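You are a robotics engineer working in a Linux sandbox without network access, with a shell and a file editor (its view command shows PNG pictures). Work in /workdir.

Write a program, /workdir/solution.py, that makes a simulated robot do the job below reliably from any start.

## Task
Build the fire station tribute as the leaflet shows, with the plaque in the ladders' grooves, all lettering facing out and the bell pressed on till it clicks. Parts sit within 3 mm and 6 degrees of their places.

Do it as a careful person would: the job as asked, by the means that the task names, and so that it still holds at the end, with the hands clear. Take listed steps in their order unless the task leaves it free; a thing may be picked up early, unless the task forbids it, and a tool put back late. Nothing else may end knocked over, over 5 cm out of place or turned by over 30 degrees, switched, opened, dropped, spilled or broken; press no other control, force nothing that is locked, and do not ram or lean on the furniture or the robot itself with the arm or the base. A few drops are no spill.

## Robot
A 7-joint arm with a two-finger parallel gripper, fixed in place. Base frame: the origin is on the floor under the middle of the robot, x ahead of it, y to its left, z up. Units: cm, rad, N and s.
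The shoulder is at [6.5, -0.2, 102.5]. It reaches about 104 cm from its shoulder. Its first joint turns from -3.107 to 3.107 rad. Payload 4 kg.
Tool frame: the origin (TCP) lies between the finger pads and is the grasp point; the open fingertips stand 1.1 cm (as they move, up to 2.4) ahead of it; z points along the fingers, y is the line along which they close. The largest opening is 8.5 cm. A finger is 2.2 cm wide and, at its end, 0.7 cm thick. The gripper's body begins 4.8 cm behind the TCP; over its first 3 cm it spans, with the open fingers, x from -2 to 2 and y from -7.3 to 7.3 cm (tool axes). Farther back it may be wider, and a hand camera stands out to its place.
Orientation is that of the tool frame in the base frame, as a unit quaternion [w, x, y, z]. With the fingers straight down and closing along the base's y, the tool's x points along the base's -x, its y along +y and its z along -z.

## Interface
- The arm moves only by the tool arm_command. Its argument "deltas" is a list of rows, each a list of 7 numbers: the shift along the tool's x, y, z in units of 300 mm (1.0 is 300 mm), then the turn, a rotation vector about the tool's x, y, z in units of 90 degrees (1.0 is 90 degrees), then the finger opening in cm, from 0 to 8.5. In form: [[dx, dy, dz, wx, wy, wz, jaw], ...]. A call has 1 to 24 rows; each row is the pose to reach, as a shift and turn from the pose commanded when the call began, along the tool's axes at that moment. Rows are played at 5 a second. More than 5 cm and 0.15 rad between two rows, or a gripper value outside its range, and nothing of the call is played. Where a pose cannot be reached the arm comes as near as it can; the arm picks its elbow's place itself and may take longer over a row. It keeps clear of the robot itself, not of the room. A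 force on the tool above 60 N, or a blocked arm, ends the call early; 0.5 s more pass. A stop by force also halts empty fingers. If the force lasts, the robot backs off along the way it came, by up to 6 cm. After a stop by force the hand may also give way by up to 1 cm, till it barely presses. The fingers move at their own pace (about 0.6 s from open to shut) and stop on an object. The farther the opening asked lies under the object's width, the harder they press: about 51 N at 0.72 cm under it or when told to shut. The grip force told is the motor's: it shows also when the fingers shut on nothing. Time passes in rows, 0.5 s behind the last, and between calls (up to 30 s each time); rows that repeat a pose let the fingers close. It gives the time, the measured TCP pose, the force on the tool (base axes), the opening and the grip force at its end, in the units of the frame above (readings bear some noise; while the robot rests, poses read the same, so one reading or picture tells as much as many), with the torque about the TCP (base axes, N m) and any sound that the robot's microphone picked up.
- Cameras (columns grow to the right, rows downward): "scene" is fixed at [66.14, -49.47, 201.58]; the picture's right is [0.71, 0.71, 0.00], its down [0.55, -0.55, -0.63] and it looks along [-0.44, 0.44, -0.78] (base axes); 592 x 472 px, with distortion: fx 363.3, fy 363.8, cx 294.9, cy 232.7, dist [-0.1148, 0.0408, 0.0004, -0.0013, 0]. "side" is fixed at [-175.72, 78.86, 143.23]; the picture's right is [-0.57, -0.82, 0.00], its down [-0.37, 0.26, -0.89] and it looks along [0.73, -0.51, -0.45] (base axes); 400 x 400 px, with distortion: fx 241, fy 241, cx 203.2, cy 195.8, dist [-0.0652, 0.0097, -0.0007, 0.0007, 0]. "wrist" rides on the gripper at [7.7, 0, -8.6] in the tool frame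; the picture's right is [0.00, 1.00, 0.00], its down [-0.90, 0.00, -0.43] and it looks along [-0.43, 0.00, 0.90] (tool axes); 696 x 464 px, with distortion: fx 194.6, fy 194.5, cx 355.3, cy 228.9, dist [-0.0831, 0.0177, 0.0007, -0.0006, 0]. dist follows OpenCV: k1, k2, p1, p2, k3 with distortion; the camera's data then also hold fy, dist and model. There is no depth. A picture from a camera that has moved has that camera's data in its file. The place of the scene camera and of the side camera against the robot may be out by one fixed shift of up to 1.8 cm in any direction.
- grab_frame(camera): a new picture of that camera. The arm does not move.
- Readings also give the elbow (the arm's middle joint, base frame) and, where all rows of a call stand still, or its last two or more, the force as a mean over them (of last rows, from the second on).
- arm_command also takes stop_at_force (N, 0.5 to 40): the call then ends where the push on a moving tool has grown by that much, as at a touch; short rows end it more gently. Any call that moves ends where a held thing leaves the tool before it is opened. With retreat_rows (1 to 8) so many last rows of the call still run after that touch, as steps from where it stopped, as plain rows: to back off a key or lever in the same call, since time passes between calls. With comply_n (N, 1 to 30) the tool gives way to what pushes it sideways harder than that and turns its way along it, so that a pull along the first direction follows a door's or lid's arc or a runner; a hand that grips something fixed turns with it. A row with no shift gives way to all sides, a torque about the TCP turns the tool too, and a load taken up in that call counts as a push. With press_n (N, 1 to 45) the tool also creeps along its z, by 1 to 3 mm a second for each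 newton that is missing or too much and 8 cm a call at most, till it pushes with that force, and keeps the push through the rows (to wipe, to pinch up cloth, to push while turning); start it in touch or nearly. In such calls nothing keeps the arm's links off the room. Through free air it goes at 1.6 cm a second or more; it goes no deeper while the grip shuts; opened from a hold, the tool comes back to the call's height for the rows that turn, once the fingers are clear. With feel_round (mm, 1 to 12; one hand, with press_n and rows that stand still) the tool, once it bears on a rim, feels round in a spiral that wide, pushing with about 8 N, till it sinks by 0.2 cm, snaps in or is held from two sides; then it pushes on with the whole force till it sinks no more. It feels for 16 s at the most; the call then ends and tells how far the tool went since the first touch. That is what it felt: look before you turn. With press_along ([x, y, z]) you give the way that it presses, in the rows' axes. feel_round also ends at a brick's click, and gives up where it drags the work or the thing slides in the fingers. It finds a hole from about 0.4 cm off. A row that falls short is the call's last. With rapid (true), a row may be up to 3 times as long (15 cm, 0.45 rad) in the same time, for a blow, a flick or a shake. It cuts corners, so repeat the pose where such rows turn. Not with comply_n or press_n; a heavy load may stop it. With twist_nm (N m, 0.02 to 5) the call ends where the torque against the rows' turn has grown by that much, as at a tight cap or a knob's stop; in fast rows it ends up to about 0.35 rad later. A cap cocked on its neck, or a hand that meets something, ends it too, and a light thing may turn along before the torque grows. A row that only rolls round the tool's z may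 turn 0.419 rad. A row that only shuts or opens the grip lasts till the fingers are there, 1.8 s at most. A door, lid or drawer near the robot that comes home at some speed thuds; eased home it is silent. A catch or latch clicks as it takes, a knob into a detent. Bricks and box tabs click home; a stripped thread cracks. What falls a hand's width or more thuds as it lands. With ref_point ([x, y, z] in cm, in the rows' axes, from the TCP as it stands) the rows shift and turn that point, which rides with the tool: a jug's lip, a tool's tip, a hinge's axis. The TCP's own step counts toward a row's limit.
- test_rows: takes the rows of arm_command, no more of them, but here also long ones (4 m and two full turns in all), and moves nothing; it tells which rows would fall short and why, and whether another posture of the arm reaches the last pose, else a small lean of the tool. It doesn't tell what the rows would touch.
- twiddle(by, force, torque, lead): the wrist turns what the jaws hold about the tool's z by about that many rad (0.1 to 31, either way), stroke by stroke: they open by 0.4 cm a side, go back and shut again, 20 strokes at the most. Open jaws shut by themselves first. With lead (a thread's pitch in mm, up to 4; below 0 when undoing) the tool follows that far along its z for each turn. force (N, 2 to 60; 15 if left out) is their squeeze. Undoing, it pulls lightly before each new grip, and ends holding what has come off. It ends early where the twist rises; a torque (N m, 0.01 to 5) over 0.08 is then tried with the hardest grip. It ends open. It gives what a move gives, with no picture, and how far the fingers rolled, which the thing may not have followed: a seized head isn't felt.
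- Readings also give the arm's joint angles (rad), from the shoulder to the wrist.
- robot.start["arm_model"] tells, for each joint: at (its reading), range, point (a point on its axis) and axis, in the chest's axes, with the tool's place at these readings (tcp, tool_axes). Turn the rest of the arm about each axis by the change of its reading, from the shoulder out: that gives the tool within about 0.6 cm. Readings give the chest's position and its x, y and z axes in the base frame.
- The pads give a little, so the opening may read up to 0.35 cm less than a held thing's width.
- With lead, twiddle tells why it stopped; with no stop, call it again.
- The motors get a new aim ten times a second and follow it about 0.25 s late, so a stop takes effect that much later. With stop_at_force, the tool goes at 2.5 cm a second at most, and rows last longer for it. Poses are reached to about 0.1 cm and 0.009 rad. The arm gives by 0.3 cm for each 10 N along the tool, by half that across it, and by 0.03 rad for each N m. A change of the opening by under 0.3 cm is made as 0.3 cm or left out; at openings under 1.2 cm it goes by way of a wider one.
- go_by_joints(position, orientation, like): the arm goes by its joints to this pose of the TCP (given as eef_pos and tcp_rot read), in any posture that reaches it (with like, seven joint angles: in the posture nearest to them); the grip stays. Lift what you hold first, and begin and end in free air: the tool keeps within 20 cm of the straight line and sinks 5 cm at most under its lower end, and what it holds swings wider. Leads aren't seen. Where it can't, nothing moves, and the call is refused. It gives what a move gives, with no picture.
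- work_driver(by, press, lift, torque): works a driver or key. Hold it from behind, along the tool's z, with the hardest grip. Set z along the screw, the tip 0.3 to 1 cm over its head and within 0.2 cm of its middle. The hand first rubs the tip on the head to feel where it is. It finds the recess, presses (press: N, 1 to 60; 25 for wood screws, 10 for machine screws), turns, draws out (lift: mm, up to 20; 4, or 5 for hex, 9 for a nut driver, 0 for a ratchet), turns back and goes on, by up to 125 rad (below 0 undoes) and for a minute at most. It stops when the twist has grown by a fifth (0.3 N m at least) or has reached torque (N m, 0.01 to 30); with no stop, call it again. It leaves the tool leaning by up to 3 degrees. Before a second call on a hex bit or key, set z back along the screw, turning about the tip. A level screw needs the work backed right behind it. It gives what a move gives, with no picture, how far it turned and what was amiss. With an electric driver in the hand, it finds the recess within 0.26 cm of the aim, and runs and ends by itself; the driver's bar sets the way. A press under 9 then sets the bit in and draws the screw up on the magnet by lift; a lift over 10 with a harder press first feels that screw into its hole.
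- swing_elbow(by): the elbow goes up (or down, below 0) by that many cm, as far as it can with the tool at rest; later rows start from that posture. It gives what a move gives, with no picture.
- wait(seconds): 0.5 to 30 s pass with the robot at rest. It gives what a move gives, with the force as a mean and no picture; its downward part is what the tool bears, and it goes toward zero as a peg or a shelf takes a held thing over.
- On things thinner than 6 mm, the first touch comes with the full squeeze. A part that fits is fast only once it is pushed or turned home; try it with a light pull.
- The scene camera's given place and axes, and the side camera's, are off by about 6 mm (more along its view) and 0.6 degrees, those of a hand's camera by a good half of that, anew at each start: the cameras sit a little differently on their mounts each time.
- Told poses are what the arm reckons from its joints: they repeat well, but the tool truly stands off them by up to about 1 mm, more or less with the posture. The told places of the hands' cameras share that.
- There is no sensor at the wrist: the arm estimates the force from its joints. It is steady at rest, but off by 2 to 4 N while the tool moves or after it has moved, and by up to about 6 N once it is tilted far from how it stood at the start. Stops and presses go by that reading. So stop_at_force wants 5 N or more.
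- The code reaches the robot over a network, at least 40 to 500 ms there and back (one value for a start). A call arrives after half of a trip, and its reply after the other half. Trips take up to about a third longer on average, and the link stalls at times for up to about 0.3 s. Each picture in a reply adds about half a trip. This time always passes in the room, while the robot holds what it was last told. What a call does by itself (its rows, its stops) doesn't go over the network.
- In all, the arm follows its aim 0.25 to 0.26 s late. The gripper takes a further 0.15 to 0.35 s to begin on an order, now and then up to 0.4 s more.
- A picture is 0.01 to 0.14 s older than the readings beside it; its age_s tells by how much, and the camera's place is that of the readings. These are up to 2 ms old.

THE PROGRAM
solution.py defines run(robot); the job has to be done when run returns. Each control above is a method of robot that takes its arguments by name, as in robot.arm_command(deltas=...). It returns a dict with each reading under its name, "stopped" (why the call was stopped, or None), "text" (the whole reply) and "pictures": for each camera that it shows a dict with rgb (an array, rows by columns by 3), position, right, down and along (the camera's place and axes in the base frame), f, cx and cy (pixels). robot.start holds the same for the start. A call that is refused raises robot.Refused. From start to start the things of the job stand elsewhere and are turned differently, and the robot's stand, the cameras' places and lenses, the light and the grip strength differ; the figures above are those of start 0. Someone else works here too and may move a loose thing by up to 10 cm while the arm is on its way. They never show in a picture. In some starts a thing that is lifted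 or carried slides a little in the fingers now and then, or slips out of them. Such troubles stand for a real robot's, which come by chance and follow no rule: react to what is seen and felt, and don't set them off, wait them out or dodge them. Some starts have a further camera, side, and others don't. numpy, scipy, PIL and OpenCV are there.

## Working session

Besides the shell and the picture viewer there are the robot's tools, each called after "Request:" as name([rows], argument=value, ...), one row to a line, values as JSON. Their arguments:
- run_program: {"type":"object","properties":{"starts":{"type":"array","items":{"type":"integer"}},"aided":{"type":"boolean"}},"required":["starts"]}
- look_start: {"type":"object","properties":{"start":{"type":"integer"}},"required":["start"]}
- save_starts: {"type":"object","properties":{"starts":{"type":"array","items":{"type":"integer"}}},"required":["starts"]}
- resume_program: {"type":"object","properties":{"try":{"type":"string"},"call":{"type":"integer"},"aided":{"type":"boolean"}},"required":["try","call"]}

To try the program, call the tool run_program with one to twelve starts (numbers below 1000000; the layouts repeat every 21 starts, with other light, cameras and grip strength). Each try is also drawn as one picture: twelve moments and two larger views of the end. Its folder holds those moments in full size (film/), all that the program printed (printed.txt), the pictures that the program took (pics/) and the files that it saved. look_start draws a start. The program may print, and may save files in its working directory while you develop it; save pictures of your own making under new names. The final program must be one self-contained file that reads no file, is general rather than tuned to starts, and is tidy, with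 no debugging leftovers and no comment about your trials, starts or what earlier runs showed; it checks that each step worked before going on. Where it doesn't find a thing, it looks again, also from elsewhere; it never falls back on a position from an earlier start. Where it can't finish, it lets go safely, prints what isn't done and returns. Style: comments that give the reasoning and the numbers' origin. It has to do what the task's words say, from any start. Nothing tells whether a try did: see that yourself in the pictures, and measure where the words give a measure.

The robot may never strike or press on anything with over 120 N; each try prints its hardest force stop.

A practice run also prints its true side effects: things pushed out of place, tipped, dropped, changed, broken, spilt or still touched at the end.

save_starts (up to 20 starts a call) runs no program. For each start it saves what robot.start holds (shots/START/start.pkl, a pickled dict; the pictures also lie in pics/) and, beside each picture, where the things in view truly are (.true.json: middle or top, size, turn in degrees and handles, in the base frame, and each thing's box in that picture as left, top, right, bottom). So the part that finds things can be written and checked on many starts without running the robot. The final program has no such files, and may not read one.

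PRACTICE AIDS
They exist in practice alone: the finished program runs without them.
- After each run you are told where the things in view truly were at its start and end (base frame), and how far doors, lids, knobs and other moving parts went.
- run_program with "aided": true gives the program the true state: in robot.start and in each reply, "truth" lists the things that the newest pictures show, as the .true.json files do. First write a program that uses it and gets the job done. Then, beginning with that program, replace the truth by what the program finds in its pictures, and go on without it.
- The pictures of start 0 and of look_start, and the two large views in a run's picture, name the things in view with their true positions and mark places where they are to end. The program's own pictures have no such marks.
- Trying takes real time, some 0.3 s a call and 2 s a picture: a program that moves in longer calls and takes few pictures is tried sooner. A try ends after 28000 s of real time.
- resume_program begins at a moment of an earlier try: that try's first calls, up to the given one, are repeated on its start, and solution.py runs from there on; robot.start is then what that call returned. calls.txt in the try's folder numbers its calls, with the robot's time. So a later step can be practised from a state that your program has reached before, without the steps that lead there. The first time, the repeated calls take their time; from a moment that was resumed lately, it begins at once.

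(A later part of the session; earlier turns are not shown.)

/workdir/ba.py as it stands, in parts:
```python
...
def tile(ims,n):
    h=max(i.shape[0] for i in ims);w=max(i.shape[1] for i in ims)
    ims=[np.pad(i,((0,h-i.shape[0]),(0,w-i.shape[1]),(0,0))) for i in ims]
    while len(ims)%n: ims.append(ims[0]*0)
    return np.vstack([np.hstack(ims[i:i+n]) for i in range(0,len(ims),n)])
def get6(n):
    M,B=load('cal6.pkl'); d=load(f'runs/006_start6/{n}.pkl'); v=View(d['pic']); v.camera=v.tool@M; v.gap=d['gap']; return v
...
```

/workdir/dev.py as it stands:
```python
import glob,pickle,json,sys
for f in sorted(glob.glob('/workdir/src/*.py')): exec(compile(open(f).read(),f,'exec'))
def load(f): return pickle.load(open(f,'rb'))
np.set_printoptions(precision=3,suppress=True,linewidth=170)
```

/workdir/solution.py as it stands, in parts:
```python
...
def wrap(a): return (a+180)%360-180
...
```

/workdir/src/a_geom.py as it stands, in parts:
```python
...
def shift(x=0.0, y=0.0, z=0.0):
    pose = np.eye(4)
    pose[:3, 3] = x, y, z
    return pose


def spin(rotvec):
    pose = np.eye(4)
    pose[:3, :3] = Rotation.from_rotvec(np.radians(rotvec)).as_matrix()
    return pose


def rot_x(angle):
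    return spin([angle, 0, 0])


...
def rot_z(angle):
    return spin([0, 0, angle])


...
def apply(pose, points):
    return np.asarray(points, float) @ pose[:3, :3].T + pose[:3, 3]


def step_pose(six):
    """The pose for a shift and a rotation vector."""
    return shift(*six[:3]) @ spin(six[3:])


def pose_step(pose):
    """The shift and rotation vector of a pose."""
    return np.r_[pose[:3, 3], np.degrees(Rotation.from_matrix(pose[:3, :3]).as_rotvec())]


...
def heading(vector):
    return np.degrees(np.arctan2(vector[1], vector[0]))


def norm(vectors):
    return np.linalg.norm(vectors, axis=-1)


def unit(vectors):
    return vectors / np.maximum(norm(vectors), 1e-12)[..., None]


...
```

```bash
cd /workdir; cat > t8.py <<'E'
from ba import *
ims=[get6(n).rgb[:,:,::-1].astype(np.uint8) for n in ['b0','b2','b5','hyd3','lad4','plate2']]
cv2.imwrite('pics/m.png',tile(ims,2))
E
python t8.py; cat runs/006_start6/calls.txt | head -20; cat shots/6/pics/000_scene.true.json | head -60
```

```text
1 5.1 s arm_command
2 9.9 s arm_command
3 11.8 s arm_command
4 12.1 s grab_frame
5 15.7 s arm_command
6 16.0 s grab_frame
7 19.6 s arm_command
8 19.9 s grab_frame
9 22.7 s arm_command
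10 23.1 s grab_frame
11 26.5 s arm_command
12 26.8 s grab_frame
13 32.2 s arm_command
14 34.8 s arm_command
15 35.2 s grab_frame
16 37.2 s arm_command
17 37.5 s grab_frame
18 40.3 s arm_command
19 40.6 s grab_frame
20 46.0 s arm_command
{"time_s": 0.0, "things": [{"name": "black name plate", "centre": [30.3, 52.2, 76.4], "size": [5.0, 0.5, 3.0], "yaw": -45.0, "tilt": 0, "foot_top_z": [74.9, 77.9], "box": [120, 211, 124, 221]}, {"name": "gold name plate", "centre": [20.4, 42.3, 76.4], "size": [5.0, 0.5, 3.0], "yaw": -45.0, "tilt": 0, "foot_top_z": [74.9, 77.9], "box": [145, 209, 149, 219]}, {"name": "white name plate", "centre": [25.3, 47.2, 76.4], "size": [5.0, 0.5, 3.0], "yaw": -45.0, "tilt": 0, "foot_top_z": [74.9, 77.9], "box": [132, 210, 137, 220]}, {"name": "gold number two block", "centre": [19.2, 54.1, 75.6], "size": [2.4, 3.4, 1.4], "yaw": -128.0, "tilt": 0, "foot_top_z": [74.9, 76.3], "box": [129, 227, 134, 234]}, {"name": "gold number four block", "centre": [32.9, 45.2, 75.6], "size": [2.5, 3.4, 1.4], "yaw": -144.0, "tilt": 0, "foot_top_z": [74.9, 76.3], "box": [128, 203, 133, 209]}, {"name": "grooved model ladder", "centre": [61.4, 26.7, 79.7], "size": [2.2, 1.0, 9.6], "yaw": -45.0, "tilt": 0, "foot_top_z": [74.9, 84.5], "box": [122, 152, 131, 164]}, {"name": "grooved model ladder", "centre": [66.7, 21.4, 79.7], "size": [2.2, 1.0, 9.6], "yaw": -45.0, "tilt": 0, "foot_top_z": [74.9, 84.5], "box": [125, 142, 133, 155]}, {"name": "finished plaque", "centre": [57.8, 17.5, 78.6], "size": [6.1, 0.4, 7.4], "yaw": -45.0, "tilt": 0, "foot_top_z": [74.9, 82.3], "box": [140, 146, 146, 160]}, {"name": "red top beam", "centre": [52.4, 9.3, 75.9], "size": [11.2, 1.8, 2.0], "yaw": -105.0, "tilt": 0, "foot_top_z": [74.9, 76.9], "box": [152, 148, 170, 159]}, {"name": "yellow model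 hydrant", "centre": [15.8, 48.6, 77.6], "size": [3.0, 2.9, 5.5], "yaw": -177.0, "tilt": 0, "foot_top_z": [74.9, 80.4], "box": [139, 221, 147, 229]}, {"name": "gold model bell", "centre": [62.4, 11.2, 76.3], "size": [2.8, 2.8, 2.8], "yaw": 57.0, "tilt": 0, "foot_top_z": [74.9, 77.7]}]}
```

View /workdir/pics/m.png

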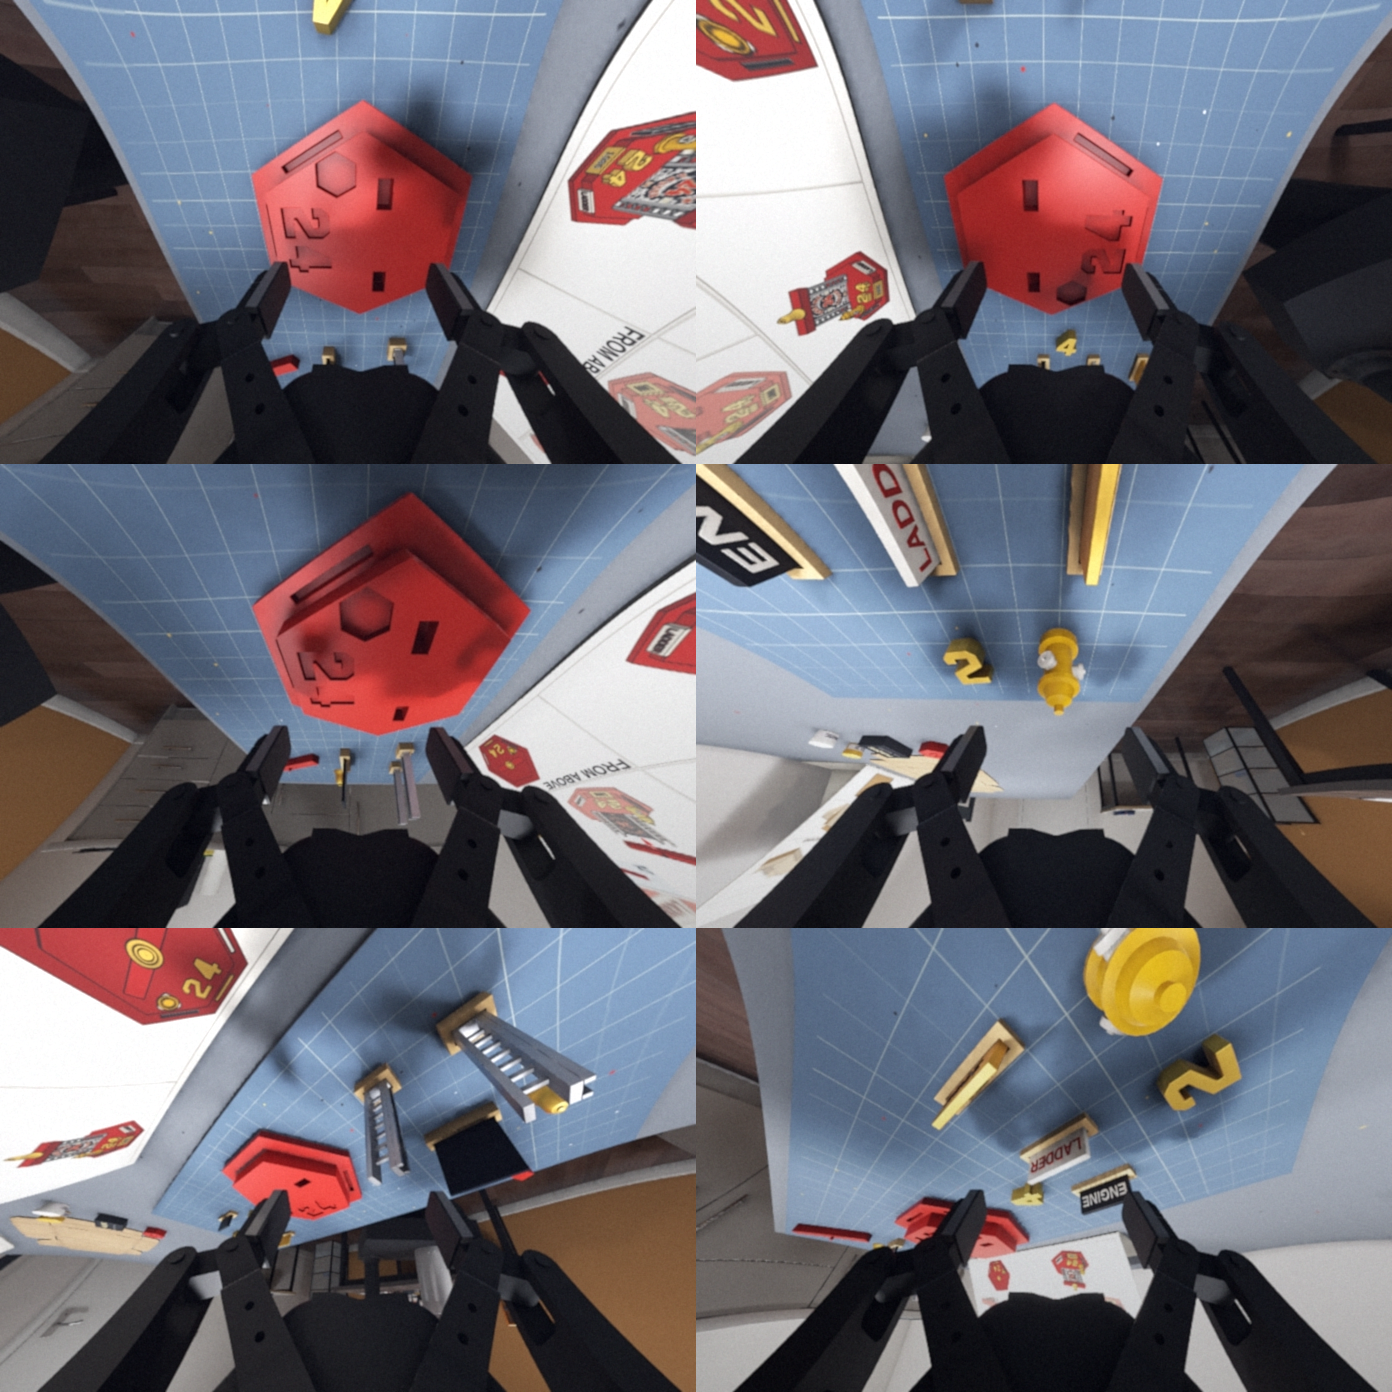

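```bash
cd /workdir; cat > src/c_parts.py <<'E'


# ---------------------------------------------------------------------------------------------
# The kit.  Sizes were measured by fitting these shapes to close pictures of the parts.  A part's
# origin is the middle of its underside; x runs along it, and its lettering faces -y.  The
# base's frame has its origin on the board under the base's middle, and -y is the front.
# ---------------------------------------------------------------------------------------------

TWO = [(-1.2, -1.7), (1.2, -1.7), (1.2, -1.0), (-0.4, -1.0), (-0.4, -0.75), (1.2, 0.12),
       (1.2, 1.2), (0.7, 1.7), (-0.7, 1.7), (-1.2, 1.2), (-1.2, 0.6), (-0.46, 0.6),
       (-0.46, 1.0), (0.48, 1.0), (0.48, 0.5), (-1.2, -0.33)]
FOUR = [(0.05, -1.7), (0.8, -1.7), (0.8, -1.0), (1.25, -1.0), (1.25, -0.3), (0.8, -0.3),
        (0.8, 1.7), (-0.15, 1.7), (-1.25, -0.3), (-1.25, -1.0), (0.05, -1.0)]
E
cat > src/d_arm.py <<'E'


# ---------------------------------------------------------------------------------------------
# The arm
# ---------------------------------------------------------------------------------------------

OPEN = 8.5
SHOULDER = np.array([6.0, 0.0, 102.5])
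UPPER_ARM, FOREARM, HAND = 42.1, 31.4, 31.0     # from the joint places in the arm's model
DOWN = rot_x(180)                               # fingers down, camera on the +x side


def upright(x, y, z, yaw):
    return shift(x, y, z) @ rot_z(yaw) @ DOWN


def bearing(pose):
    """The direction in which the wrist lies from the shoulder."""
    return heading(apply(pose, [0, 0, -HAND]) - SHOULDER)


def unfold(pose):
    """A tool pose as (x, y, z, lean about x, lean about y, roll).

    The roll is counted from the arm's own direction, as the last joint counts it, so a straight
    line between two such rows never passes that joint's stop.
    """
    axis = np.cross(-UP, pose[:3, 2])
    lean = unit(axis) * np.degrees(np.arctan2(norm(axis), -pose[2, 2]))
    roll = wrap(heading((spin(-lean) @ pose)[:3, 0]) - bearing(pose))
    return np.r_[pose[:3, 3], lean[:2], roll]


def fold(row):
    pose = shift(*row[:3]) @ spin([row[3], row[4], 0])
    return pose @ rot_z(row[5] + bearing(pose @ DOWN)) @ DOWN


def distance(a, b):
    """How far two poses are apart: (cm, degrees)."""
    step = pose_step(inv(a) @ b)
    return norm(step[:3]), norm(step[3:])


def between(a, b, stride=4.0, turn=7.0):
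    """Poses from behind a up to b, with no step over the stride or the turn."""
    first, last = unfold(a), unfold(b)
    count = max(1, int(np.ceil(distance(a, b)[0] / stride)))
    while True:
        poses = [fold(first + (last - first) * k / count) for k in range(count + 1)]
        widest = max(distance(p, q)[1] for p, q in zip(poses, poses[1:]))
        if widest <= turn:
            return poses[1:]
        count = max(count + 1, int(count * widest / turn))


class Arm:
    """The robot's calls, in absolute poses."""

    def __init__(self, robot):
        self.robot = robot
        self.jaw = OPEN
        self.note(robot.start)
        self.aim = self.pose

    def note(self, reply):
        w, x, y, z = reply["tcp_rot"]
        self.pose = shift(*reply["eef_pos"])
        self.pose[:3, :3] = Rotation.from_quat([x, y, z, w]).as_matrix()
        self.gap = reply["finger_gap"]
        self.force = np.array(reply["force"], float)
        self.stopped = reply.get("stopped")
        self.text = reply.get("text", "")
        self.reply = reply

    def play(self, poses, **options):
        """One call.  Rows count from the pose last commanded, which the robot doesn't tell."""
        back = inv(self.aim)
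        rows = [[*(pose_step(back @ pose) / ([30] * 3 + [90] * 3)), self.jaw] for pose in poses]
        self.note(self.robot.arm_command(deltas=np.array(rows).tolist(), **options))
        self.aim = poses[-1]
        off, turned = distance(self.aim, self.pose)
        if self.stopped or "press_n" in options or off > 0.3 or turned > 1.5:
            self.aim = self.pose
        return not self.stopped and off < 1.0

    def move(self, *goals, stride=4.0, **options):
        """Goes through the poses; False if the arm was stopped or fell short."""
        poses = []
        for goal in goals:
            poses += between(poses[-1] if poses else self.aim, goal, stride)
        poses.append(poses[-1])
        return all(self.play(poses[i:i + 24], **options) for i in range(0, len(poses), 24))

    def grip(self, jaw):
        self.jaw = float(np.clip(jaw, 0, OPEN))
        self.play([self.aim] * 3)
E
cat > exp1.py <<'E'


def run(robot):
    import pickle
    np.set_printoptions(precision=3,suppress=True,linewidth=170)
    a=Arm(robot)
    B=shift(45.45,35.55,74.9)@rot_z(-45)
    def T(u,v,z,yaw): return B@upright(u,v,z,yaw)
    def snap(name):
        o=robot.grab_frame(camera='wrist')
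        pickle.dump(dict(pic=o['pictures']['wrist'],truth=o.get('truth'),pose=a.pose,gap=a.gap),open(name+'.pkl','wb'))
        return o
    def err(t): return pose_step(inv(t)@a.pose)
    a.move(T(0,-4,20,0))
    rng=np.random.default_rng(0)
    for (u,v,yaw) in [(0,-7,0),(-6,-4,120),(4,2,-60)]:
      for name,off in [('all',[.5,.5,-.8,1.5,1.5,2]),('z',[0,0,-.8,0,0,0]),('small',[.25,.25,-.5,.7,.7,1])]:
        t=T(u,v,9,yaw)@step_pose(rng.normal(size=6)*[.3,.3,.3,1,1,1]); c=t
        for k in range(4):
            a.move(c@step_pose(off),c@step_pose(off),c)
            e=err(t); print(name,k,e[:3],e[3:].round(2))
            c=c@inv(step_pose(e))
        a.note(robot.wait(seconds=1)); print('   wait',err(t))
        a.move(c@shift(0,0,.5),stride=.2,stop_at_force=6); print('   down',err(t),a.force)
E
cat > mk.sh <<'E'
#!/bin/bash
cat src/*.py $1 > solution.py
E
chmod +x mk.sh; ./mk.sh exp1.py
```

```text
(no output)
```

Request:
run_program(starts=[6], aided=true)

```text
start 6: the program ran to its end; ended at 105 s after 56 calls; force stops 0; side effects: none; picture: runs/007_start6/film.png
truly, at the start (base frame, cm): black name plate middle [30.3, 52.2, 76.4], turned -45.0 degrees; gold name plate middle [20.4, 42.3, 76.4], turned -45.0 degrees; white name plate middle [25.3, 47.2, 76.4], turned -45.0 degrees; gold number two block middle [19.2, 54.1, 75.6], turned -128.0 degrees; gold number four block middle [32.9, 45.2, 75.6], turned -144.0 degrees; grooved model ladder middle [61.4, 26.7, 79.7], turned -45.0 degrees; grooved model ladder middle [66.7, 21.4, 79.7], turned -45.0 degrees; finished plaque middle [57.8, 17.5, 78.6], turned -45.0 degrees; red top beam middle [52.4, 9.3, 75.9], turned -105.0 degrees; yellow model hydrant middle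 [15.8, 48.6, 77.6], turned -177.0 degrees; gold model bell middle [62.4, 11.2, 76.3], turned 57.0 degrees
truly, at the end (base frame, cm): black name plate middle [30.3, 52.2, 76.4], turned -45.0 degrees; gold name plate middle [20.4, 42.3, 76.4], turned -45.0 degrees; white name plate middle [25.3, 47.2, 76.4], turned -45.0 degrees; gold number two block middle [19.2, 54.1, 75.6], turned -128.0 degrees; gold number four block middle [32.9, 45.2, 75.6], turned -144.0 degrees; grooved model ladder middle [61.4, 26.7, 79.7], turned -45.0 degrees; grooved model ladder middle [66.7, 21.4, 79.7], turned -45.0 degrees; finished plaque middle [57.8, 17.5, 78.6], turned -45.0 degrees; red top beam middle [52.4, 9.3, 75.9], turned -105.0 degrees; yellow model hydrant middle [15.8, 48.6, 77.6], turned -177.0 degrees; gold model bell middle [62.4, 11.2, 76.3], turned 57.0 degrees; large red hexagon base middle [45.5, 35.6, 76.4], turned -45.0 degrees; blue project board middle [42.6, 32.7, 75.1], turned -45.0 degrees; leaflet middle [67.5, 50.4, 87.3], turned -49.0 degrees
015  0.001] [ 0.11  0.23 -0.01]
z 1 [-0.002 -0.036 -0.01 ] [ 0.15 -0.28  0.03]
z 2 [-0.031  0.035 -0.038] [-0.4   0.2   0.04]
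z 3 [-0.016 -0.037  0.01 ] [ 0.15 -0.28 -0.02]
   wait [-0.016 -0.037  0.01   0.148 -0.278 -0.017]
   down [ 0.06   0.022  0.541  0.112  0.233 -0.011] [ 0.4 -1.5 -0.1]
small 0 [-0.009 -0.005  0.014] [ 0.21 -0.11 -0.02]
small 1 [ 0.047 -0.046 -0.037] [-0.19 -0.19  0.09]
small 2 [-0.017  0.059 -0.045] [0.35 0.21 0.09]
small 3 [-0.066 -0.062  0.004] [-0.17  0.17 -0.02]
   wait [-0.066 -0.048  0.004 -0.167  0.172 -0.015]
   down [ 0.002  0.01   0.534 -0.085 -0.233 -0.018] [ 1.1 -0.6  0. ]
all 0 [ 0.012  0.054 -0.083] [-0.14  0.01  0.02]
all 1 [0.022 0.013 0.038] [0.13 0.22 0.01]
all 2 [ 0.03  -0.032 -0.011] [ 0.07 -0.26  0.18]
all 3 [-0.001  0.008  0.008] [ 0.02 -0.01 -0.15]
   wait [ 0.009  0.005 -0.002  0.037  0.153 -0.079]
   down [-0.015 -0.017  0.499  0.015 -0.008 -0.077] [ 0.  -1.4 -0.9]
z 0 [ 0.029  0.028 -0.047] [0.22 0.06 0.15]
z 1 [ 0.067 -0.025 -0.008] [-0.15 -0.22 -0.36]
z 2 [-0.114 -0.008  0.074] [0.03 0.49 0.15]
z 3 [-0.01  -0.003 -0.027] [-0.15 -0.22  0.14]
   wait [ 0.011  0.001 -0.047 -0.148 -0.22   0.145]
   down [ 0.093  0.014  0.433 -0.148 -0.22   0.145] [ 0.8 -0.5  0.1]
small 0 [ 0.071 -0.051 -0.041] [-0.11 -0.03 -0.08]
small 1 [0.015 0.048 0.047] [ 0.05 -0.05  0.01]
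small 2 [-0.001 -0.052 -0.022] [-0.04 -0.12  0.01]
small 3 [-0.101  0.038 -0.003] [ 0.14  0.59 -0.08]
   wait [-0.096  0.057 -0.013  0.14   0.594 -0.083]
   down [ 0.026 -0.055  0.468 -0.038 -0.118 -0.08 ] [-0.2 -0.7  0.9]
all 0 [-0.064 -0.056 -0.082] [ 0.06 -0.01  0.16]
all 1 [ 0.034 -0.009 -0.016] [ 0.19 -0.19 -0.16]
all 2 [0.003 0.095 0.022] [-0.26  0.04  0.16]
all 3 [ 0.031 -0.019 -0.005] [ 0.05 -0.01 -0.25]
   wait [ 0.034 -0.009 -0.016  0.053 -0.011 -0.254]
   down [-0.03   0.028  0.565  0.058 -0.006  0.158] [ 0.3 -1.  -1.2]
z 0 [-0.052  0.008 -0.081] [ 0.09 -0.04 -0.29]
z 1 [-0.016  0.028  0.01 ] [ 0.09 -0.04  0.29]
z 2 [ 0.103 -0.061 -0.007] [ 0.09 -0.04  0.29]
z 3 [-0.066  0.001  0.009] [ 0.09 -0.04 -0.29]
   wait [-0.066  0.001 -0.011  0.095 -0.04  -0.286]
   down [-0.023  0.013  0.52  -0.614  0.148 -0.295] [ 0.5 -0.5  0.1]
small 0 [-0.053 -0.025 -0.008] [ 0.22 -0.03  0.03]
small 1 [ 0.006  0.074 -0.046] [-0.17  0.1   0.03]
small 2 [-0.001 -0.062  0.051] [-0.17  0.1   0.03]
small 3 [ 0.017  0.039 -0.006] [-0.12 -0.15 -0.13]
   wait [ 0.02   0.049 -0.026 -0.12  -0.146 -0.131]
   down [ 0.014  0.019  0.483  0.405  0.109 -0.129] [ 0.6 -0.5  0.4]
```

```bash
cd /workdir; sed -n '/^def run/,$p' runs/005_start0/solution.py; cat runs/005_start0/printed.txt | cut -c1-150 | head -90; head -30 runs/007_start6/printed.txt
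```

```text
def run(robot):
    a=Arm(robot)
    B=Rz(-45); O=np.array([49.0,46.2,74.9])
    def T(yaw,tilt=0): return tool(yaw-45,tilt)
    def W(u,v,z): return O+B@np.array([u,v,z])
    def show(tag,p,R): 
        e=a.err(p,R); print(tag,a.last['t'],B.T.dot(e[0]).round(2),B.T.dot(e[1]).round(2),a.q,a.last['force'])
    a.go(W(0,-4,25),T(180))
    for p,R in ((W(0,-4,14),T(180)),(W(3,-6,10),T(150))):
        a.go(p,R); show('go',p,R)
        for k in range(3): a.take(robot.wait(seconds=0.5)); show('wait',p,R)
        for k in range(3): a.take(robot.arm_command(deltas=[[0,0,0,0,0,0,8.5]]*2)); show('zero',p,R)
    for k in range(10): a.take(robot.arm_command(deltas=[[0.001,0,0,0,0,0,8.5]]*2)); show('x+.03',p,R)
    for k in range(6): a.take(robot.arm_command(deltas=[[-0.001,0,0,0,0,0,8.5]]*2)); show('x-.03',p,R)
    for k in range(8): a.take(robot.arm_command(deltas=[[0,0,0,0,0,0.15/90,8.5]]*2)); show('rz+.15',p,R)
    for k in range(6): a.take(robot.arm_command(deltas=[[0,0,0,0,0.15/90,0,8.5]]*2)); show('ry+.15',p,R)
    for k in range(5): a.take(robot.arm_command(deltas=[[0,0,0.5/30,0,0,0,8.5]]*2)); show('z+.5',p,R)
go 3.6 [-0.04  0.02  0.06] [ 0.2  -0.17  0.08] [ 0.918  0.794  0.192  1.178 -0.145  1.18   1.63 ] [1.0, -0.4, -0.7]
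wait 4.6 [-0.04  0.04  0.11] [ 0.3  -0.13  0.08] [ 0.916  0.794  0.192  1.176 -0.145  1.18   1.63 ] [1.1, -0.5, -0.6]
wait 5.7 [-0.04  0.04  0.1 ] [ 0.3  -0.13  0.08] [ 0.916  0.794  0.192  1.176 -0.145  1.18   1.63 ] [1.1, -0.5, -0.6]
wait 6.7 [-0.04  0.04  0.1 ] [ 0.3  -0.13  0.08] [ 0.916  0.794  0.192  1.176 -0.145  1.18   1.63 ] [1.0, -0.4, -0.5]
zero 7.7 [-0.04  0.04  0.1 ] [ 0.3  -0.13  0.08] [ 0.916  0.794  0.192  1.176 -0.145  1.18   1.63 ] [1.0, -0.4, -0.6]
zero 8.6 [-0.04  0.04  0.1 ] [ 0.3  -0.13  0.08] [ 0.916  0.794  0.192  1.176 -0.145  1.18   1.63 ] [1.0, -0.4, -0.6]
zero 9.6 [-0.04  0.04  0.1 ] [ 0.3  -0.13  0.08] [ 0.916  0.794  0.192  1.176 -0.145  1.18   1.63 ] [1.0, -0.4, -0.5]
go 11.1 [-0.01  0.04 -0.02] [ 0.18  0.37 -0.05] [ 0.922  0.801  0.288  1.323 -0.246  1.049  1.239] [0.4, 0.0, -0.4]
wait 12.2 [-0.02  0.04 -0.02] [0.18 0.37 0.11] [ 0.922  0.801  0.288  1.323 -0.244  1.049  1.241] [0.4, 0.0, -0.4]
wait 13.2 [-0.02  0.04 -0.02] [0.18 0.37 0.11] [ 0.922  0.801  0.288  1.323 -0.244  1.049  1.241] [0.4, -0.1, -0.4]
wait 14.3 [-0.02  0.04 -0.02] [0.18 0.37 0.11] [ 0.922  0.801  0.288  1.323 -0.244  1.049  1.241] [0.3, 0.1, -0.4]
zero 15.2 [-0.02  0.04 -0.02] [0.18 0.37 0.11] [ 0.922  0.801  0.288  1.323 -0.244  1.049  1.241] [0.3, 0.0, -0.4]
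zero 16.2 [-0.02  0.04 -0.02] [0.18 0.37 0.11] [ 0.922  0.801  0.288  1.323 -0.244  1.049  1.241] [0.4, 0.0, -0.3]
zero 17.1 [-0.02  0.04 -0.02] [0.18 0.37 0.11] [ 0.922  0.801  0.288  1.323 -0.244  1.049  1.241] [0.4, 0.0, -0.4]
x+.03 18.1 [-0.02  0.04 -0.02] [0.18 0.37 0.11] [ 0.922  0.801  0.288  1.323 -0.244  1.049  1.241] [0.4, 0.0, -0.4]
x+.03 19.0 [-0.02  0.04 -0.02] [0.18 0.37 0.11] [ 0.922  0.801  0.288  1.323 -0.244  1.049  1.241] [0.4, 0.0, -0.4]
x+.03 20.0 [-0.13  0.01 -0.01] [0.18 0.37 0.11] [ 0.923  0.801  0.288  1.323 -0.244  1.049  1.239] [0.9, 0.1, -0.1]
x+.03 20.9 [-0.12  0.01 -0.01] [0.18 0.37 0.11] [ 0.923  0.801  0.288  1.323 -0.244  1.049  1.239] [0.9, 0.1, -0.1]
x+.03 21.9 [-0.15  0.11 -0.01] [0.2  0.25 0.11] [ 0.923  0.805  0.288  1.318 -0.244  1.051  1.237] [0.9, -0.4, -0.3]
x+.03 22.8 [-0.15  0.11  0.  ] [0.18 0.37 0.11] [ 0.923  0.803  0.288  1.319 -0.244  1.051  1.237] [0.9, -0.4, -0.3]
x+.03 23.8 [-0.23  0.11  0.01] [0.18 0.37 0.11] [ 0.925  0.803  0.288  1.318 -0.244  1.051  1.236] [0.7, -0.8, -0.2]
x+.03 24.7 [-0.22  0.11  0.01] [0.18 0.37 0.11] [ 0.925  0.803  0.288  1.319 -0.244  1.051  1.236] [0.7, -0.8, -0.2]
x+.03 25.7 [-0.22  0.11  0.01] [0.18 0.37 0.11] [ 0.925  0.803  0.288  1.319 -0.244  1.051  1.236] [0.7, -0.8, -0.2]
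x+.03 26.6 [-0.22  0.11  0.01] [0.18 0.37 0.11] [ 0.925  0.803  0.288  1.319 -0.244  1.051  1.236] [0.7, -0.8, -0.2]
x-.03 27.6 [-0.22  0.11  0.01] [0.18 0.37 0.11] [ 0.925  0.803  0.288  1.319 -0.244  1.051  1.236] [0.7, -0.7, -0.3]
x-.03 28.5 [-0.22  0.11  0.01] [0.18 0.37 0.11] [ 0.925  0.803  0.288  1.319 -0.244  1.051  1.236] [0.8, -0.8, -0.3]
x-.03 29.5 [-0.22  0.11  0.01] [0.18 0.37 0.11] [ 0.925  0.803  0.288  1.318 -0.244  1.051  1.236] [0.7, -0.7, -0.2]
x-.03 30.4 [-0.22  0.11  0.01] [0.18 0.37 0.11] [ 0.925  0.803  0.288  1.319 -0.244  1.051  1.236] [0.8, -0.8, -0.2]
x-.03 31.4 [-0.13  0.12  0.01] [0.18 0.37 0.11] [ 0.922  0.803  0.288  1.318 -0.244  1.051  1.237] [0.0, -0.3, -0.5]
x-.03 32.3 [-0.13  0.12  0.01] [0.18 0.37 0.11] [ 0.923  0.803  0.288  1.318 -0.244  1.051  1.237] [0.0, -0.2, -0.5]
rz+.15 33.3 [-0.13  0.06  0.02] [ 0.18  0.37 -0.37] [ 0.923  0.803  0.29   1.321 -0.246  1.049  1.23 ] [0.7, -0.2, -0.8]
rz+.15 34.2 [-0.13  0.06 -0.02] [ 0.2   0.25 -0.37] [ 0.923  0.803  0.29   1.321 -0.246  1.049  1.23 ] [0.8, -0.2, -0.8]
rz+.15 35.2 [-0.13  0.06 -0.01] [ 0.18  0.37 -0.37] [ 0.923  0.803  0.29   1.321 -0.246  1.049  1.23 ] [0.7, -0.2, -0.8]
rz+.15 36.1 [-0.13  0.06 -0.01] [ 0.18  0.37 -0.37] [ 0.923  0.803  0.29   1.321 -0.246  1.049  1.23 ] [0.7, -0.1, -0.8]
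rz+.15 37.1 [-0.13  0.06 -0.02] [ 0.2   0.25 -0.94] [ 0.937  0.806  0.316  1.321 -0.267  1.054  1.236] [0.3, -0.3, -0.3]
rz+.15 38.0 [-0.13  0.06 -0.01] [ 0.2   0.25 -0.94] [ 0.937  0.805  0.316  1.321 -0.267  1.054  1.236] [0.4, -0.3, -0.3]
rz+.15 39.0 [-0.13  0.06 -0.01] [ 0.2   0.25 -0.94] [ 0.937  0.805  0.316  1.321 -0.267  1.054  1.236] [0.4, -0.3, -0.3]
rz+.15 39.9 [-0.13  0.06 -0.01] [ 0.2   0.25 -1.35] [ 0.937  0.805  0.318  1.321 -0.269  1.054  1.229] [0.5, 0.0, -0.1]
ry+.15 40.9 [-0.13  0.06 -0.01] [ 0.2   0.25 -1.35] [ 0.937  0.805  0.318  1.321 -0.269  1.054  1.229] [0.5, 0.1, -0.1]
ry+.15 41.8 [-0.13  0.06 -0.01] [ 0.2   0.25 -1.35] [ 0.937  0.805  0.318  1.321 -0.269  1.054  1.229] [0.5, 0.1, -0.1]
ry+.15 42.8 [-0.11  0.06  0.  ] [ 0.12  0.83 -1.35] [ 0.93   0.805  0.312  1.321 -0.274  1.054  1.236] [0.4, -0.9, -0.6]
ry+.15 43.7 [-0.13  0.06  0.01] [ 0.12  0.83 -1.35] [ 0.93   0.805  0.312  1.321 -0.274  1.054  1.236] [0.5, -0.8, -0.6]
ry+.15 44.6 [-0.13  0.06  0.  ] [ 0.12  0.83 -1.35] [ 0.93   0.805  0.312  1.321 -0.274  1.054  1.236] [0.4, -0.8, -0.6]
ry+.15 45.6 [-0.13  0.04  0.01] [ 0.57  0.88 -1.35] [ 0.93   0.799  0.311  1.333 -0.276  1.04   1.237] [0.7, 0.3, -0.9]
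z+.5 46.6 [-0.11  0.06 -0.52] [ 0.57  0.88 -1.35] [ 0.93   0.806  0.309  1.339 -0.276  1.028  1.239] [1.1, 0.5, -0.2]
z+.5 47.5 [-0.11  0.08 -1.08] [ 0.57  0.88 -1.35] [ 0.929  0.813  0.305  1.342 -0.278  1.018  1.241] [1.8, 0.3, -0.3]
z+.5 48.5 [-0.13  0.08 -1.51] [ 0.69  0.9  -1.35] [ 0.927  0.819  0.302  1.347 -0.279  1.005  1.241] [2.2, 0.4, -0.7]
z+.5 49.4 [-0.15  0.09 -2.01] [ 0.59  0.77 -1.35] [ 0.927  0.826  0.3    1.351 -0.279  0.997  1.241] [0.9, 0.5, 0.2]
z+.5 50.4 [-0.15  0.08 -2.5 ] [ 0.59  0.77 -1.35] [ 0.925  0.833  0.297  1.354 -0.281  0.984  1.243] [1.2, 0.8, 0.1]
all 0 [ 0.004 -0.045 -0.002] [ 0.06 -0.28  0.07]
all 1 [-0.052  0.054 -0.042] [ 0.13  0.19 -0.08]
all 2 [-0.002 -0.024  0.008] [-0.28  0.11 -0.08]
all 3 [ 0.047 -0.031  0.027] [ 0.31 -0.26  0.28]
   wait [ 0.04  -0.024  0.018  0.311 -0.257  0.282]
   down [-0.012 -0.008  0.518 -0.237  0.219 -0.332] [ 0.  -1.4 -0.5]
z 0 [ 0.005 -0.015  0.001] [ 0.11  0.23 -0.01]
z 1 [-0.002 -0.036 -0.01 ] [ 0.15 -0.28  0.03]
z 2 [-0.031  0.035 -0.038] [-0.4   0.2   0.04]
z 3 [-0.016 -0.037  0.01 ] [ 0.15 -0.28 -0.02]
   wait [-0.016 -0.037  0.01   0.148 -0.278 -0.017]
   down [ 0.06   0.022  0.541  0.112  0.233 -0.011] [ 0.4 -1.5 -0.1]
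small 0 [-0.009 -0.005  0.014] [ 0.21 -0.11 -0.02]
small 1 [ 0.047 -0.046 -0.037] [-0.19 -0.19  0.09]
small 2 [-0.017  0.059 -0.045] [0.35 0.21 0.09]
small 3 [-0.066 -0.062  0.004] [-0.17  0.17 -0.02]
   wait [-0.066 -0.048  0.004 -0.167  0.172 -0.015]
   down [ 0.002  0.01   0.534 -0.085 -0.233 -0.018] [ 1.1 -0.6  0. ]
all 0 [ 0.012  0.054 -0.083] [-0.14  0.01  0.02]
all 1 [0.022 0.013 0.038] [0.13 0.22 0.01]
all 2 [ 0.03  -0.032 -0.011] [ 0.07 -0.26  0.18]
all 3 [-0.001  0.008  0.008] [ 0.02 -0.01 -0.15]
   wait [ 0.009  0.005 -0.002  0.037  0.153 -0.079]
   down [-0.015 -0.017  0.499  0.015 -0.008 -0.077] [ 0.  -1.4 -0.9]
z 0 [ 0.029  0.028 -0.047] [0.22 0.06 0.15]
z 1 [ 0.067 -0.025 -0.008] [-0.15 -0.22 -0.36]
z 2 [-0.114 -0.008  0.074] [0.03 0.49 0.15]
z 3 [-0.01  -0.003 -0.027] [-0.15 -0.22  0.14]
   wait [ 0.011  0.001 -0.047 -0.148 -0.22   0.145]
   down [ 0.093  0.014  0.433 -0.148 -0.22   0.145] [ 0.8 -0.5  0.1]
```

```bash
cd /workdir; cat > exp2.py <<'E'


def run(robot):
    import pickle
    np.set_printoptions(precision=2,suppress=True,linewidth=170)
    a=Arm(robot)
    B=shift(45.45,35.56,74.9)@rot_z(-45)
    def tip(gap): return 1.1+np.sqrt(5.75**2-(gap/2-0.57)**2)-4.4
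    def snap(name):
        o=robot.grab_frame(camera='wrist')
        pickle.dump(dict(pic=o['pictures']['wrist'],truth=o.get('truth'),pose=a.pose,gap=a.gap),open(name+'.pkl','wb'))
        return o
    def lift(p,z):
        q=p.copy(); q[2,3]=74.9+z; return q
    def tell(key):
        tr=robot.grab_frame(camera='scene')['truth']
        tr=tr['things'] if isinstance(tr,dict) else tr
        for t in tr:
            if key in t['name'] or 'base' in t['name']: print('    true',t['name'],apply(inv(B),t['centre']),t['yaw']+45,t['tilt'],np.array(t['foot_top_z'])-74.9)
    def job(name,key,src,dst,G,width,top,mouth,clear=.6):
        # src,dst: part poses in the board frame, dst at the pocket's mouth
        print('==',name)
        opts=[G,G@rot_z(180)]
        G=min(opts,key=lambda g:max(abs(unfold(B@src@g)[5]),abs(unfold(B@dst@g)[5])))
        P=B@src@G; Q=B@dst@G
        a.jaw=min(8.5,width+2*clear)
        a.move(lift(a.aim,top),lift(P,top),shift(0,0,3)@P)
        snap(name+'_pre')
        a.move(P,stride=1)
        a.grip(0); g=a.gap; snap(name+'_grip')
        rel=inv(a.pose)@B@src; Q=B@dst@inv(G@inv(G))@G
        a.move(shift(0,0,2)@P,stride=1)
        a.move(lift(P,top),lift(Q,top),shift(0,0,1)@Q)
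        a.move(shift(0,0,.3)@Q)
        snap(name+'_hover')
        print('  gap',g,a.gap,'err',pose_step(inv(shift(0,0,.3)@Q)@a.pose),a.force)
        a.move(shift(0,0,-mouth-.3)@a.pose,stride=.25,stop_at_force=6)
        print('  down',pose_step(inv(Q)@a.pose),a.force,a.stopped,a.reply.get('sound'))
        if Q[2,3]-a.pose[2,3]<.2:
            a.play([a.aim]*2,press_n=10,feel_round=3)
            print('  feel',pose_step(inv(Q)@a.pose),a.force,a.stopped,'|',a.text[:400])
        snap(name+'_in')
        if name=='bell':
            a.play([a.aim]*15,press_n=45); print('  press',pose_step(inv(Q)@a.pose),a.force,a.stopped,a.reply.keys(),a.text)
        a.grip(width+.7)
        a.move(shift(0,0,3)@a.aim,stride=1)
        snap(name+'_out')
        tell(key)
    def g(z,w,yaw=0,x=0,y=0): return upright(x,y,z+tip(w),yaw)
    a.move(lift(a.aim,24))
    for name,v,ang in (('black',1,-60),('gold',-13,0),('white',-6,60)):
        job(name,name+' name',shift(-22.5,v,0),rot_z(ang)@shift(0,-7.57,1.2),g(2.5,.5),.5,14,.65)
    job('two','two',inv(B)@shift(19.2,54.1,74.9)@rot_z(-128),shift(-1.61,-4.2,3),g(.75,3.4),3.4,12,.7)
    job('four','four',inv(B)@shift(32.9,45.2,74.9)@rot_z(-144),shift(1.63,-4.2,3),g(.75,3.4,x=.4),3.4,12,.7)
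    job('hyd','hydrant',inv(B)@shift(15.8,48.6,74.9)@rot_z(-177)@shift(0,.15,0),shift(-5.2,-1.8,3),g(3.35,2.44),2.44,15,1.2,1)
    job('ladl','ladder',shift(17.5,5,0),shift(-3.9,1.6,3),g(7.8,1),1,22,1.8)
    job('ladr','ladder',shift(25,5,0),shift(3.9,1.6,3)@rot_z(180),g(7.8,1),1,22,1.8)
    job('plaque','plaque',shift(21.5,-4,0),shift(0,1.6,11.2),g(5.4,.4),.4,21,9)
    job('beam','beam',inv(B)@shift(52.4,9.3,74.9)@rot_z(-105),shift(0,1.6,11.2),g(.3,1.8),1.8,17,1)
    job('bell','bell',inv(B)@shift(62.4,11.2,74.9)@rot_z(-45),shift(0,1.6,12.7),g(.9,1.9),1.9,19,1,1.2)
    a.move(lift(a.aim,24))
E
./mk.sh exp2.py
```

```text
(no output)
```

Request:
run_program(starts=[6], aided=true)

```text
start 6: the program ran to its end; ended at 340 s after 181 calls; force stops 0; side effects: trib bell is still touched; picture: runs/008_start6/film.png
truly, at the start (base frame, cm): black name plate middle [30.3, 52.2, 76.4], turned -45.0 degrees; gold name plate middle [20.4, 42.3, 76.4], turned -45.0 degrees; white name plate middle [25.3, 47.2, 76.4], turned -45.0 degrees; gold number two block middle [19.2, 54.1, 75.6], turned -128.0 degrees; gold number four block middle [32.9, 45.2, 75.6], turned -144.0 degrees; grooved model ladder middle [61.4, 26.7, 79.7], turned -45.0 degrees; grooved model ladder middle [66.7, 21.4, 79.7], turned -45.0 degrees; finished plaque middle [57.8, 17.5, 78.6], turned -45.0 degrees; red top beam middle [52.4, 9.3, 75.9], turned -105.0 degrees; yellow model hydrant middle [15.8, 48.6, 77.6], turned -177.0 degrees; gold model bell middle [62.4, 11.2, 76.3], turned 57.0 degrees
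truly, at the end (base frame, cm): black name plate middle [38.2, 37.5, 76.9], turned -105.0 degrees; gold name plate middle [40.1, 30.2, 76.9], turned -45.0 degrees; white name plate middle [47.4, 28.2, 76.9], turned 15.0 degrees; gold number two block middle [41.4, 33.8, 78.2], turned -45.0 degrees; gold number four block middle [43.6, 31.5, 78.2], turned -45.0 degrees; grooved model ladder middle [43.8, 39.4, 81.3], turned -45.0 degrees; grooved model ladder middle [49.3, 33.9, 81.3], turned 135.0 degrees; finished plaque middle [46.6, 36.7, 81.6], turned -45.0 degrees; red top beam middle [46.7, 36.8, 97.3], turned -45.0 degrees; yellow model hydrant middle [40.3, 37.8, 80.0], turned -42.0 degrees; gold model bell middle [46.7, 36.8, 99.1], turned 58.0 degrees; large red hexagon base middle [45.5, 35.6, 76.4], turned -45.0 degrees; blue project board middle [42.6, 32.7, 75.1], turned -45.0 degrees; leaflet middle [67.5, 50.4, 87.3], turned -49.0 degrees
truly, parts that move: brown kit box left front ear turns from 90 (shut) to 0 (open) degrees: -0 at the start, -0 to -0 on the way, -0 at the end
6 -0.1 -0.3]
  down [ 0.03  0.12  1.42 -0.09 -0.21 -0.33] [ 1.1 -0.2 -0.7] stopped in row 10: the force on the tool changed by as much as was asked; the commanded pose now lies on the row's line, as far along as the tool got None
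    true grooved model ladder [-3.88  1.55  6.4 ] 0.0 0 [ 1.6 11.2]
    true grooved model ladder [3.9  1.55 6.4 ] 180.0 0 [ 1.6 11.2]
    true large red hexagon base [0.01 0.06 1.5 ] 0.0 0 [0. 3.]
== plaque
  gap 0.41 0.41 err [ 0.01  0.02 -0.    0.32 -0.13 -0.08] [ 0.4 -1.  -1. ]
  down [-0.01 -0.03  8.25  0.32 -0.13 -0.08] [0.4 0.  0. ] stopped in row 14: the force on the tool changed by as much as was asked; the commanded pose now lies on the row's line, as far along as the tool got None
    true finished plaque [0.08 1.55 6.7 ] 0.0 0 [ 3.  10.4]
    true large red hexagon base [0.01 0.06 1.5 ] 0.0 0 [0. 3.]
== beam
  gap 1.8 1.8 err [-0.01 -0.04  0.01 -0.    0.    0.18] [ 0.9 -0.8 -0.3]
  down [-0.04 -0.05  0.6  -0.26 -0.02  0.18] [0.  0.6 0. ] stopped in row 7: the force on the tool changed by as much as was asked; the commanded pose now lies on the row's line, as far along as the tool got None
    true red top beam [-0.06  1.55 11.6 ] 0.0 0 [10.6 12.6]
    true large red hexagon base [0.01 0.06 1.5 ] 0.0 0 [0. 3.]
== bell
  gap 1.83 1.83 err [ 0.02 -0.01  0.03  0.02 -0.26  0.13] [ 0.8 -0.2 -1. ]
  down [ 0.01 -0.08  0.6   0.02 -0.26  0.13] [ 0.3 -0.1  0.2] stopped in row 7: the force on the tool changed by as much as was asked; the commanded pose now lies on the row's line, as far along as the tool got None
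  press [-0.01 -0.91  0.99  1.96 -0.07  0.03] [-0.7 -0.7 44.1] None dict_keys(['stopped', 'text', 't', 'eef_pos', 'tcp_rot', 'force', 'mean force', 'moment', 'finger_gap', 'finger_force', 'joint angles', 'elbow', "joints allow a turn about the tool's z of", 'chest position', 'chest axes', 'heard', 'truth', 'pictures']) t: 332.0
eef_pos: [47.22, 37.34, 89.95]
tcp_rot: [-0.016, 0.924, -0.383, 0.006]
force: [-0.7, -0.7, 44.1]
mean force: [-1.3, -0.66, 35.88]
moment: [-0.14, 0.0, -0.05]
finger_gap: 1.88
finger_force: 42.0
joint angles: [0.759, 0.684, 0.051, 1.358, -0.042, 1.068, -1.489]
elbow: [25.7, 17.89, 135.1]
joints allow a turn about the tool's z of: [2.269, -5.236]
chest position: [-0.09, -0.06, 102.48]
chest axes: [[1.0, 0.0, 0.0007], [0.0, 1.0, 0.0006], [-0.0007, -0.0006, 1.0]]
heard: snap
    true gold model bell [ 0.01  1.76 14.9 ] 103.0 1 [13.5 16.3]
    true large red hexagon base [0.01 0.06 1.5 ] 0.0 0 [0. 3.]
```

```bash
cd /workdir; grep -v 'large red' runs/008_start6/printed.txt | cut -c1-200 | head -70
```

```text
== black
  gap 0.49 0.49 err [ 0.02 -0.02 -0.03  0.11  0.23 -0.21] [ 0.6 -1.2 -0.6]
  down [ 0.05 -0.04  0.66  0.11  0.23 -0.21] [ 0.3 -1.5 -0.9] None None
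    true black name plate [-6.57 -3.68  2.  ] -60.0 0 [0.5 3.5]
== gold
  gap 0.52 0.49 err [ 0.03  0.03 -0.03 -0.04 -0.11  0.03] [ 1.3 -1.  -1.1]
  down [ 0.01  0.05  0.6  -0.04 -0.11  0.03] [ 0.8 -0.6 -0.7] None None
    true gold name plate [ 0.01 -7.57  2.  ] 0.0 0 [0.5 3.5]
== white
  gap 0.52 0.49 err [ 0.   -0.07 -0.04  0.01 -0.11  0.07] [ 0.6 -0.3  0.2]
  down [ 0.11 -0.06  0.52 -0.01  0.11  0.07] [ 3.2 -0.6  1.1] None None
    true white name plate [ 6.58 -3.83  2.  ] 60.0 0 [0.5 3.5]
== two
  gap 3.39 3.39 err [ 0.04  0.01  0.01 -0.   -0.   -0.08] [ 0.4 -0.1  0.5]
  down [ 0.02  0.03 -0.06 -0.   -0.   -0.08] [-0.1  0.1  1.3] stopped in row 4: the force on the tool changed by as much as was asked; the commanded pose now lies on the row's line, as far along as th
  feel [ 0.02  0.24  0.28  1.15 -0.23 -0.48] [ 0.6 -1.6  0.4] stopped in row 2: it sank and bears again, or is held from two sides; the commanded pose is now the measured one | t: 105.2
eef_pos: [41.5, 33.91, 80.71]
tcp_rot: [-0.002, 0.379, 0.926, -0.01]
force: [0.6, -1.6, 0.4]
mean force: [0.21, 0.37, 8.02]
moment: [0.19, 0.04, -0.06]
finger_gap: 3.39
finger_force: 42.0
joint angles: [0.335, 0.86, -0.73, 1.63, 0.677, 0.944, 1.047]
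elbow: [36.09, 9.69, 130.3]
joints allow a turn about the tool's z of: [5.585, -2.269]
the tool went since the first touch: [0.1, 0.1, -0.31]
    true gold number two block [-1.62 -4.11  3.3 ] 0.0 0 [2.6 4. ]
== four
  gap 3.39 3.39 err [ 0.09  0.05  0.02  0.11 -0.04 -0.23] [ 1.5 -0.5  0. ]
  down [ 0.11  0.04 -0.    0.11 -0.04 -0.23] [ 1.2 -0.8  0.4] stopped in row 4: the force on the tool changed by as much as was asked; the commanded pose now lies on the row's line, as far along as th
  feel [-0.04  0.18  0.3   0.85 -0.35 -0.84] [-0.5 -0.3  0.7] stopped in row 2: it sank and bears again, or is held from two sides; the commanded pose is now the measured one | t: 141.4
eef_pos: [44.07, 31.25, 80.69]
tcp_rot: [0.0, 0.376, 0.927, -0.008]
force: [-0.5, -0.3, 0.7]
mean force: [0.29, 0.0, 7.9]
moment: [0.06, -0.14, 0.07]
finger_gap: 3.39
finger_force: 41.5
joint angles: [0.265, 0.859, -0.723, 1.628, 0.675, 0.939, 1.131]
elbow: [36.68, 7.61, 130.29]
joints allow a turn about the tool's z of: [5.585, -2.269]
the tool went since the first touch: [0.19, -0.01, -
    true gold number four block [ 1.56 -4.18  3.3 ] 0.0 0 [2.6 4.1]
== hyd
  gap 2.41 2.41 err [ 0.02 -0.01  0.03 -0.11  0.04  0.18] [ 0.4 -0.4 -0.7]
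  down [ 0.05  0.   -0.02 -0.26 -0.02  0.18] [ 0.7 -0.2 -0.7] stopped in row 4: the force on the tool changed by as much as was asked; the commanded pose now lies on the row's line, as far along as th
  feel [ 0.27 -0.03  0.54 -0.93  0.14 -0.69] [4.3 2.9 5.6] None | t: 187.0
eef_pos: [40.29, 38.13, 83.12]
tcp_rot: [0.002, 0.377, 0.926, 0.008]
force: [4.3, 2.9, 5.6]
mean force: [1.62, -0.13, 6.89]
moment: [0.53, -0.17, 0.06]
finger_gap: 2.41
finger_force: 41.7
joint angles: [0.421, 0.831, -0.723, 1.569, 0.635, 0.97, 1.026]
elbow: [34.4, 11.88, 131.1]
joints allow a turn about the tool's z of: [5.411, -2.443]
the tool went since the first touch: [-0.22, 0.03, -
    true yellow model hydrant [-5.23 -2.06  5.1 ] 3.0 0 [2.4 7.9]
== ladl
  gap 0.99 0.99 err [-0.01 -0.01 -0.    0.19  0.17 -0.08] [ 0.3 -0.3 -1.1]
  down [-0.07 -0.02  1.35  0.19  0.17 -0.08] [ 0.2 -0.1 -0.2] stopped in row 10: the force on the tool changed by as much as was asked; the commanded pose now lies on the row's line, as far along as t
    true grooved model ladder [-3.88  1.55  6.4 ] 0.0 0 [ 1.6 11.2]
    true grooved model ladder [25.04  5.01  4.8 ] 0.0 0 [0.  9.6]
== ladr
  gap 0.99 0.99 err [ 0.02  0.05  0.03  0.11 -0.04 -0.23] [ 0.6 -0.1 -0.3]
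  down [ 0.03  0.12  1.42 -0.09 -0.21 -0.33] [ 1.1 -0.2 -0.7] stopped in row 10: the force on the tool changed by as much as was asked; the commanded pose now lies on the row's line, as far along as t
    true grooved model ladder [-3.88  1.55  6.4 ] 0.0 0 [ 1.6 11.2]
    true grooved model ladder [3.9  1.55 6.4 ] 180.0 0 [ 1.6 11.2]
```

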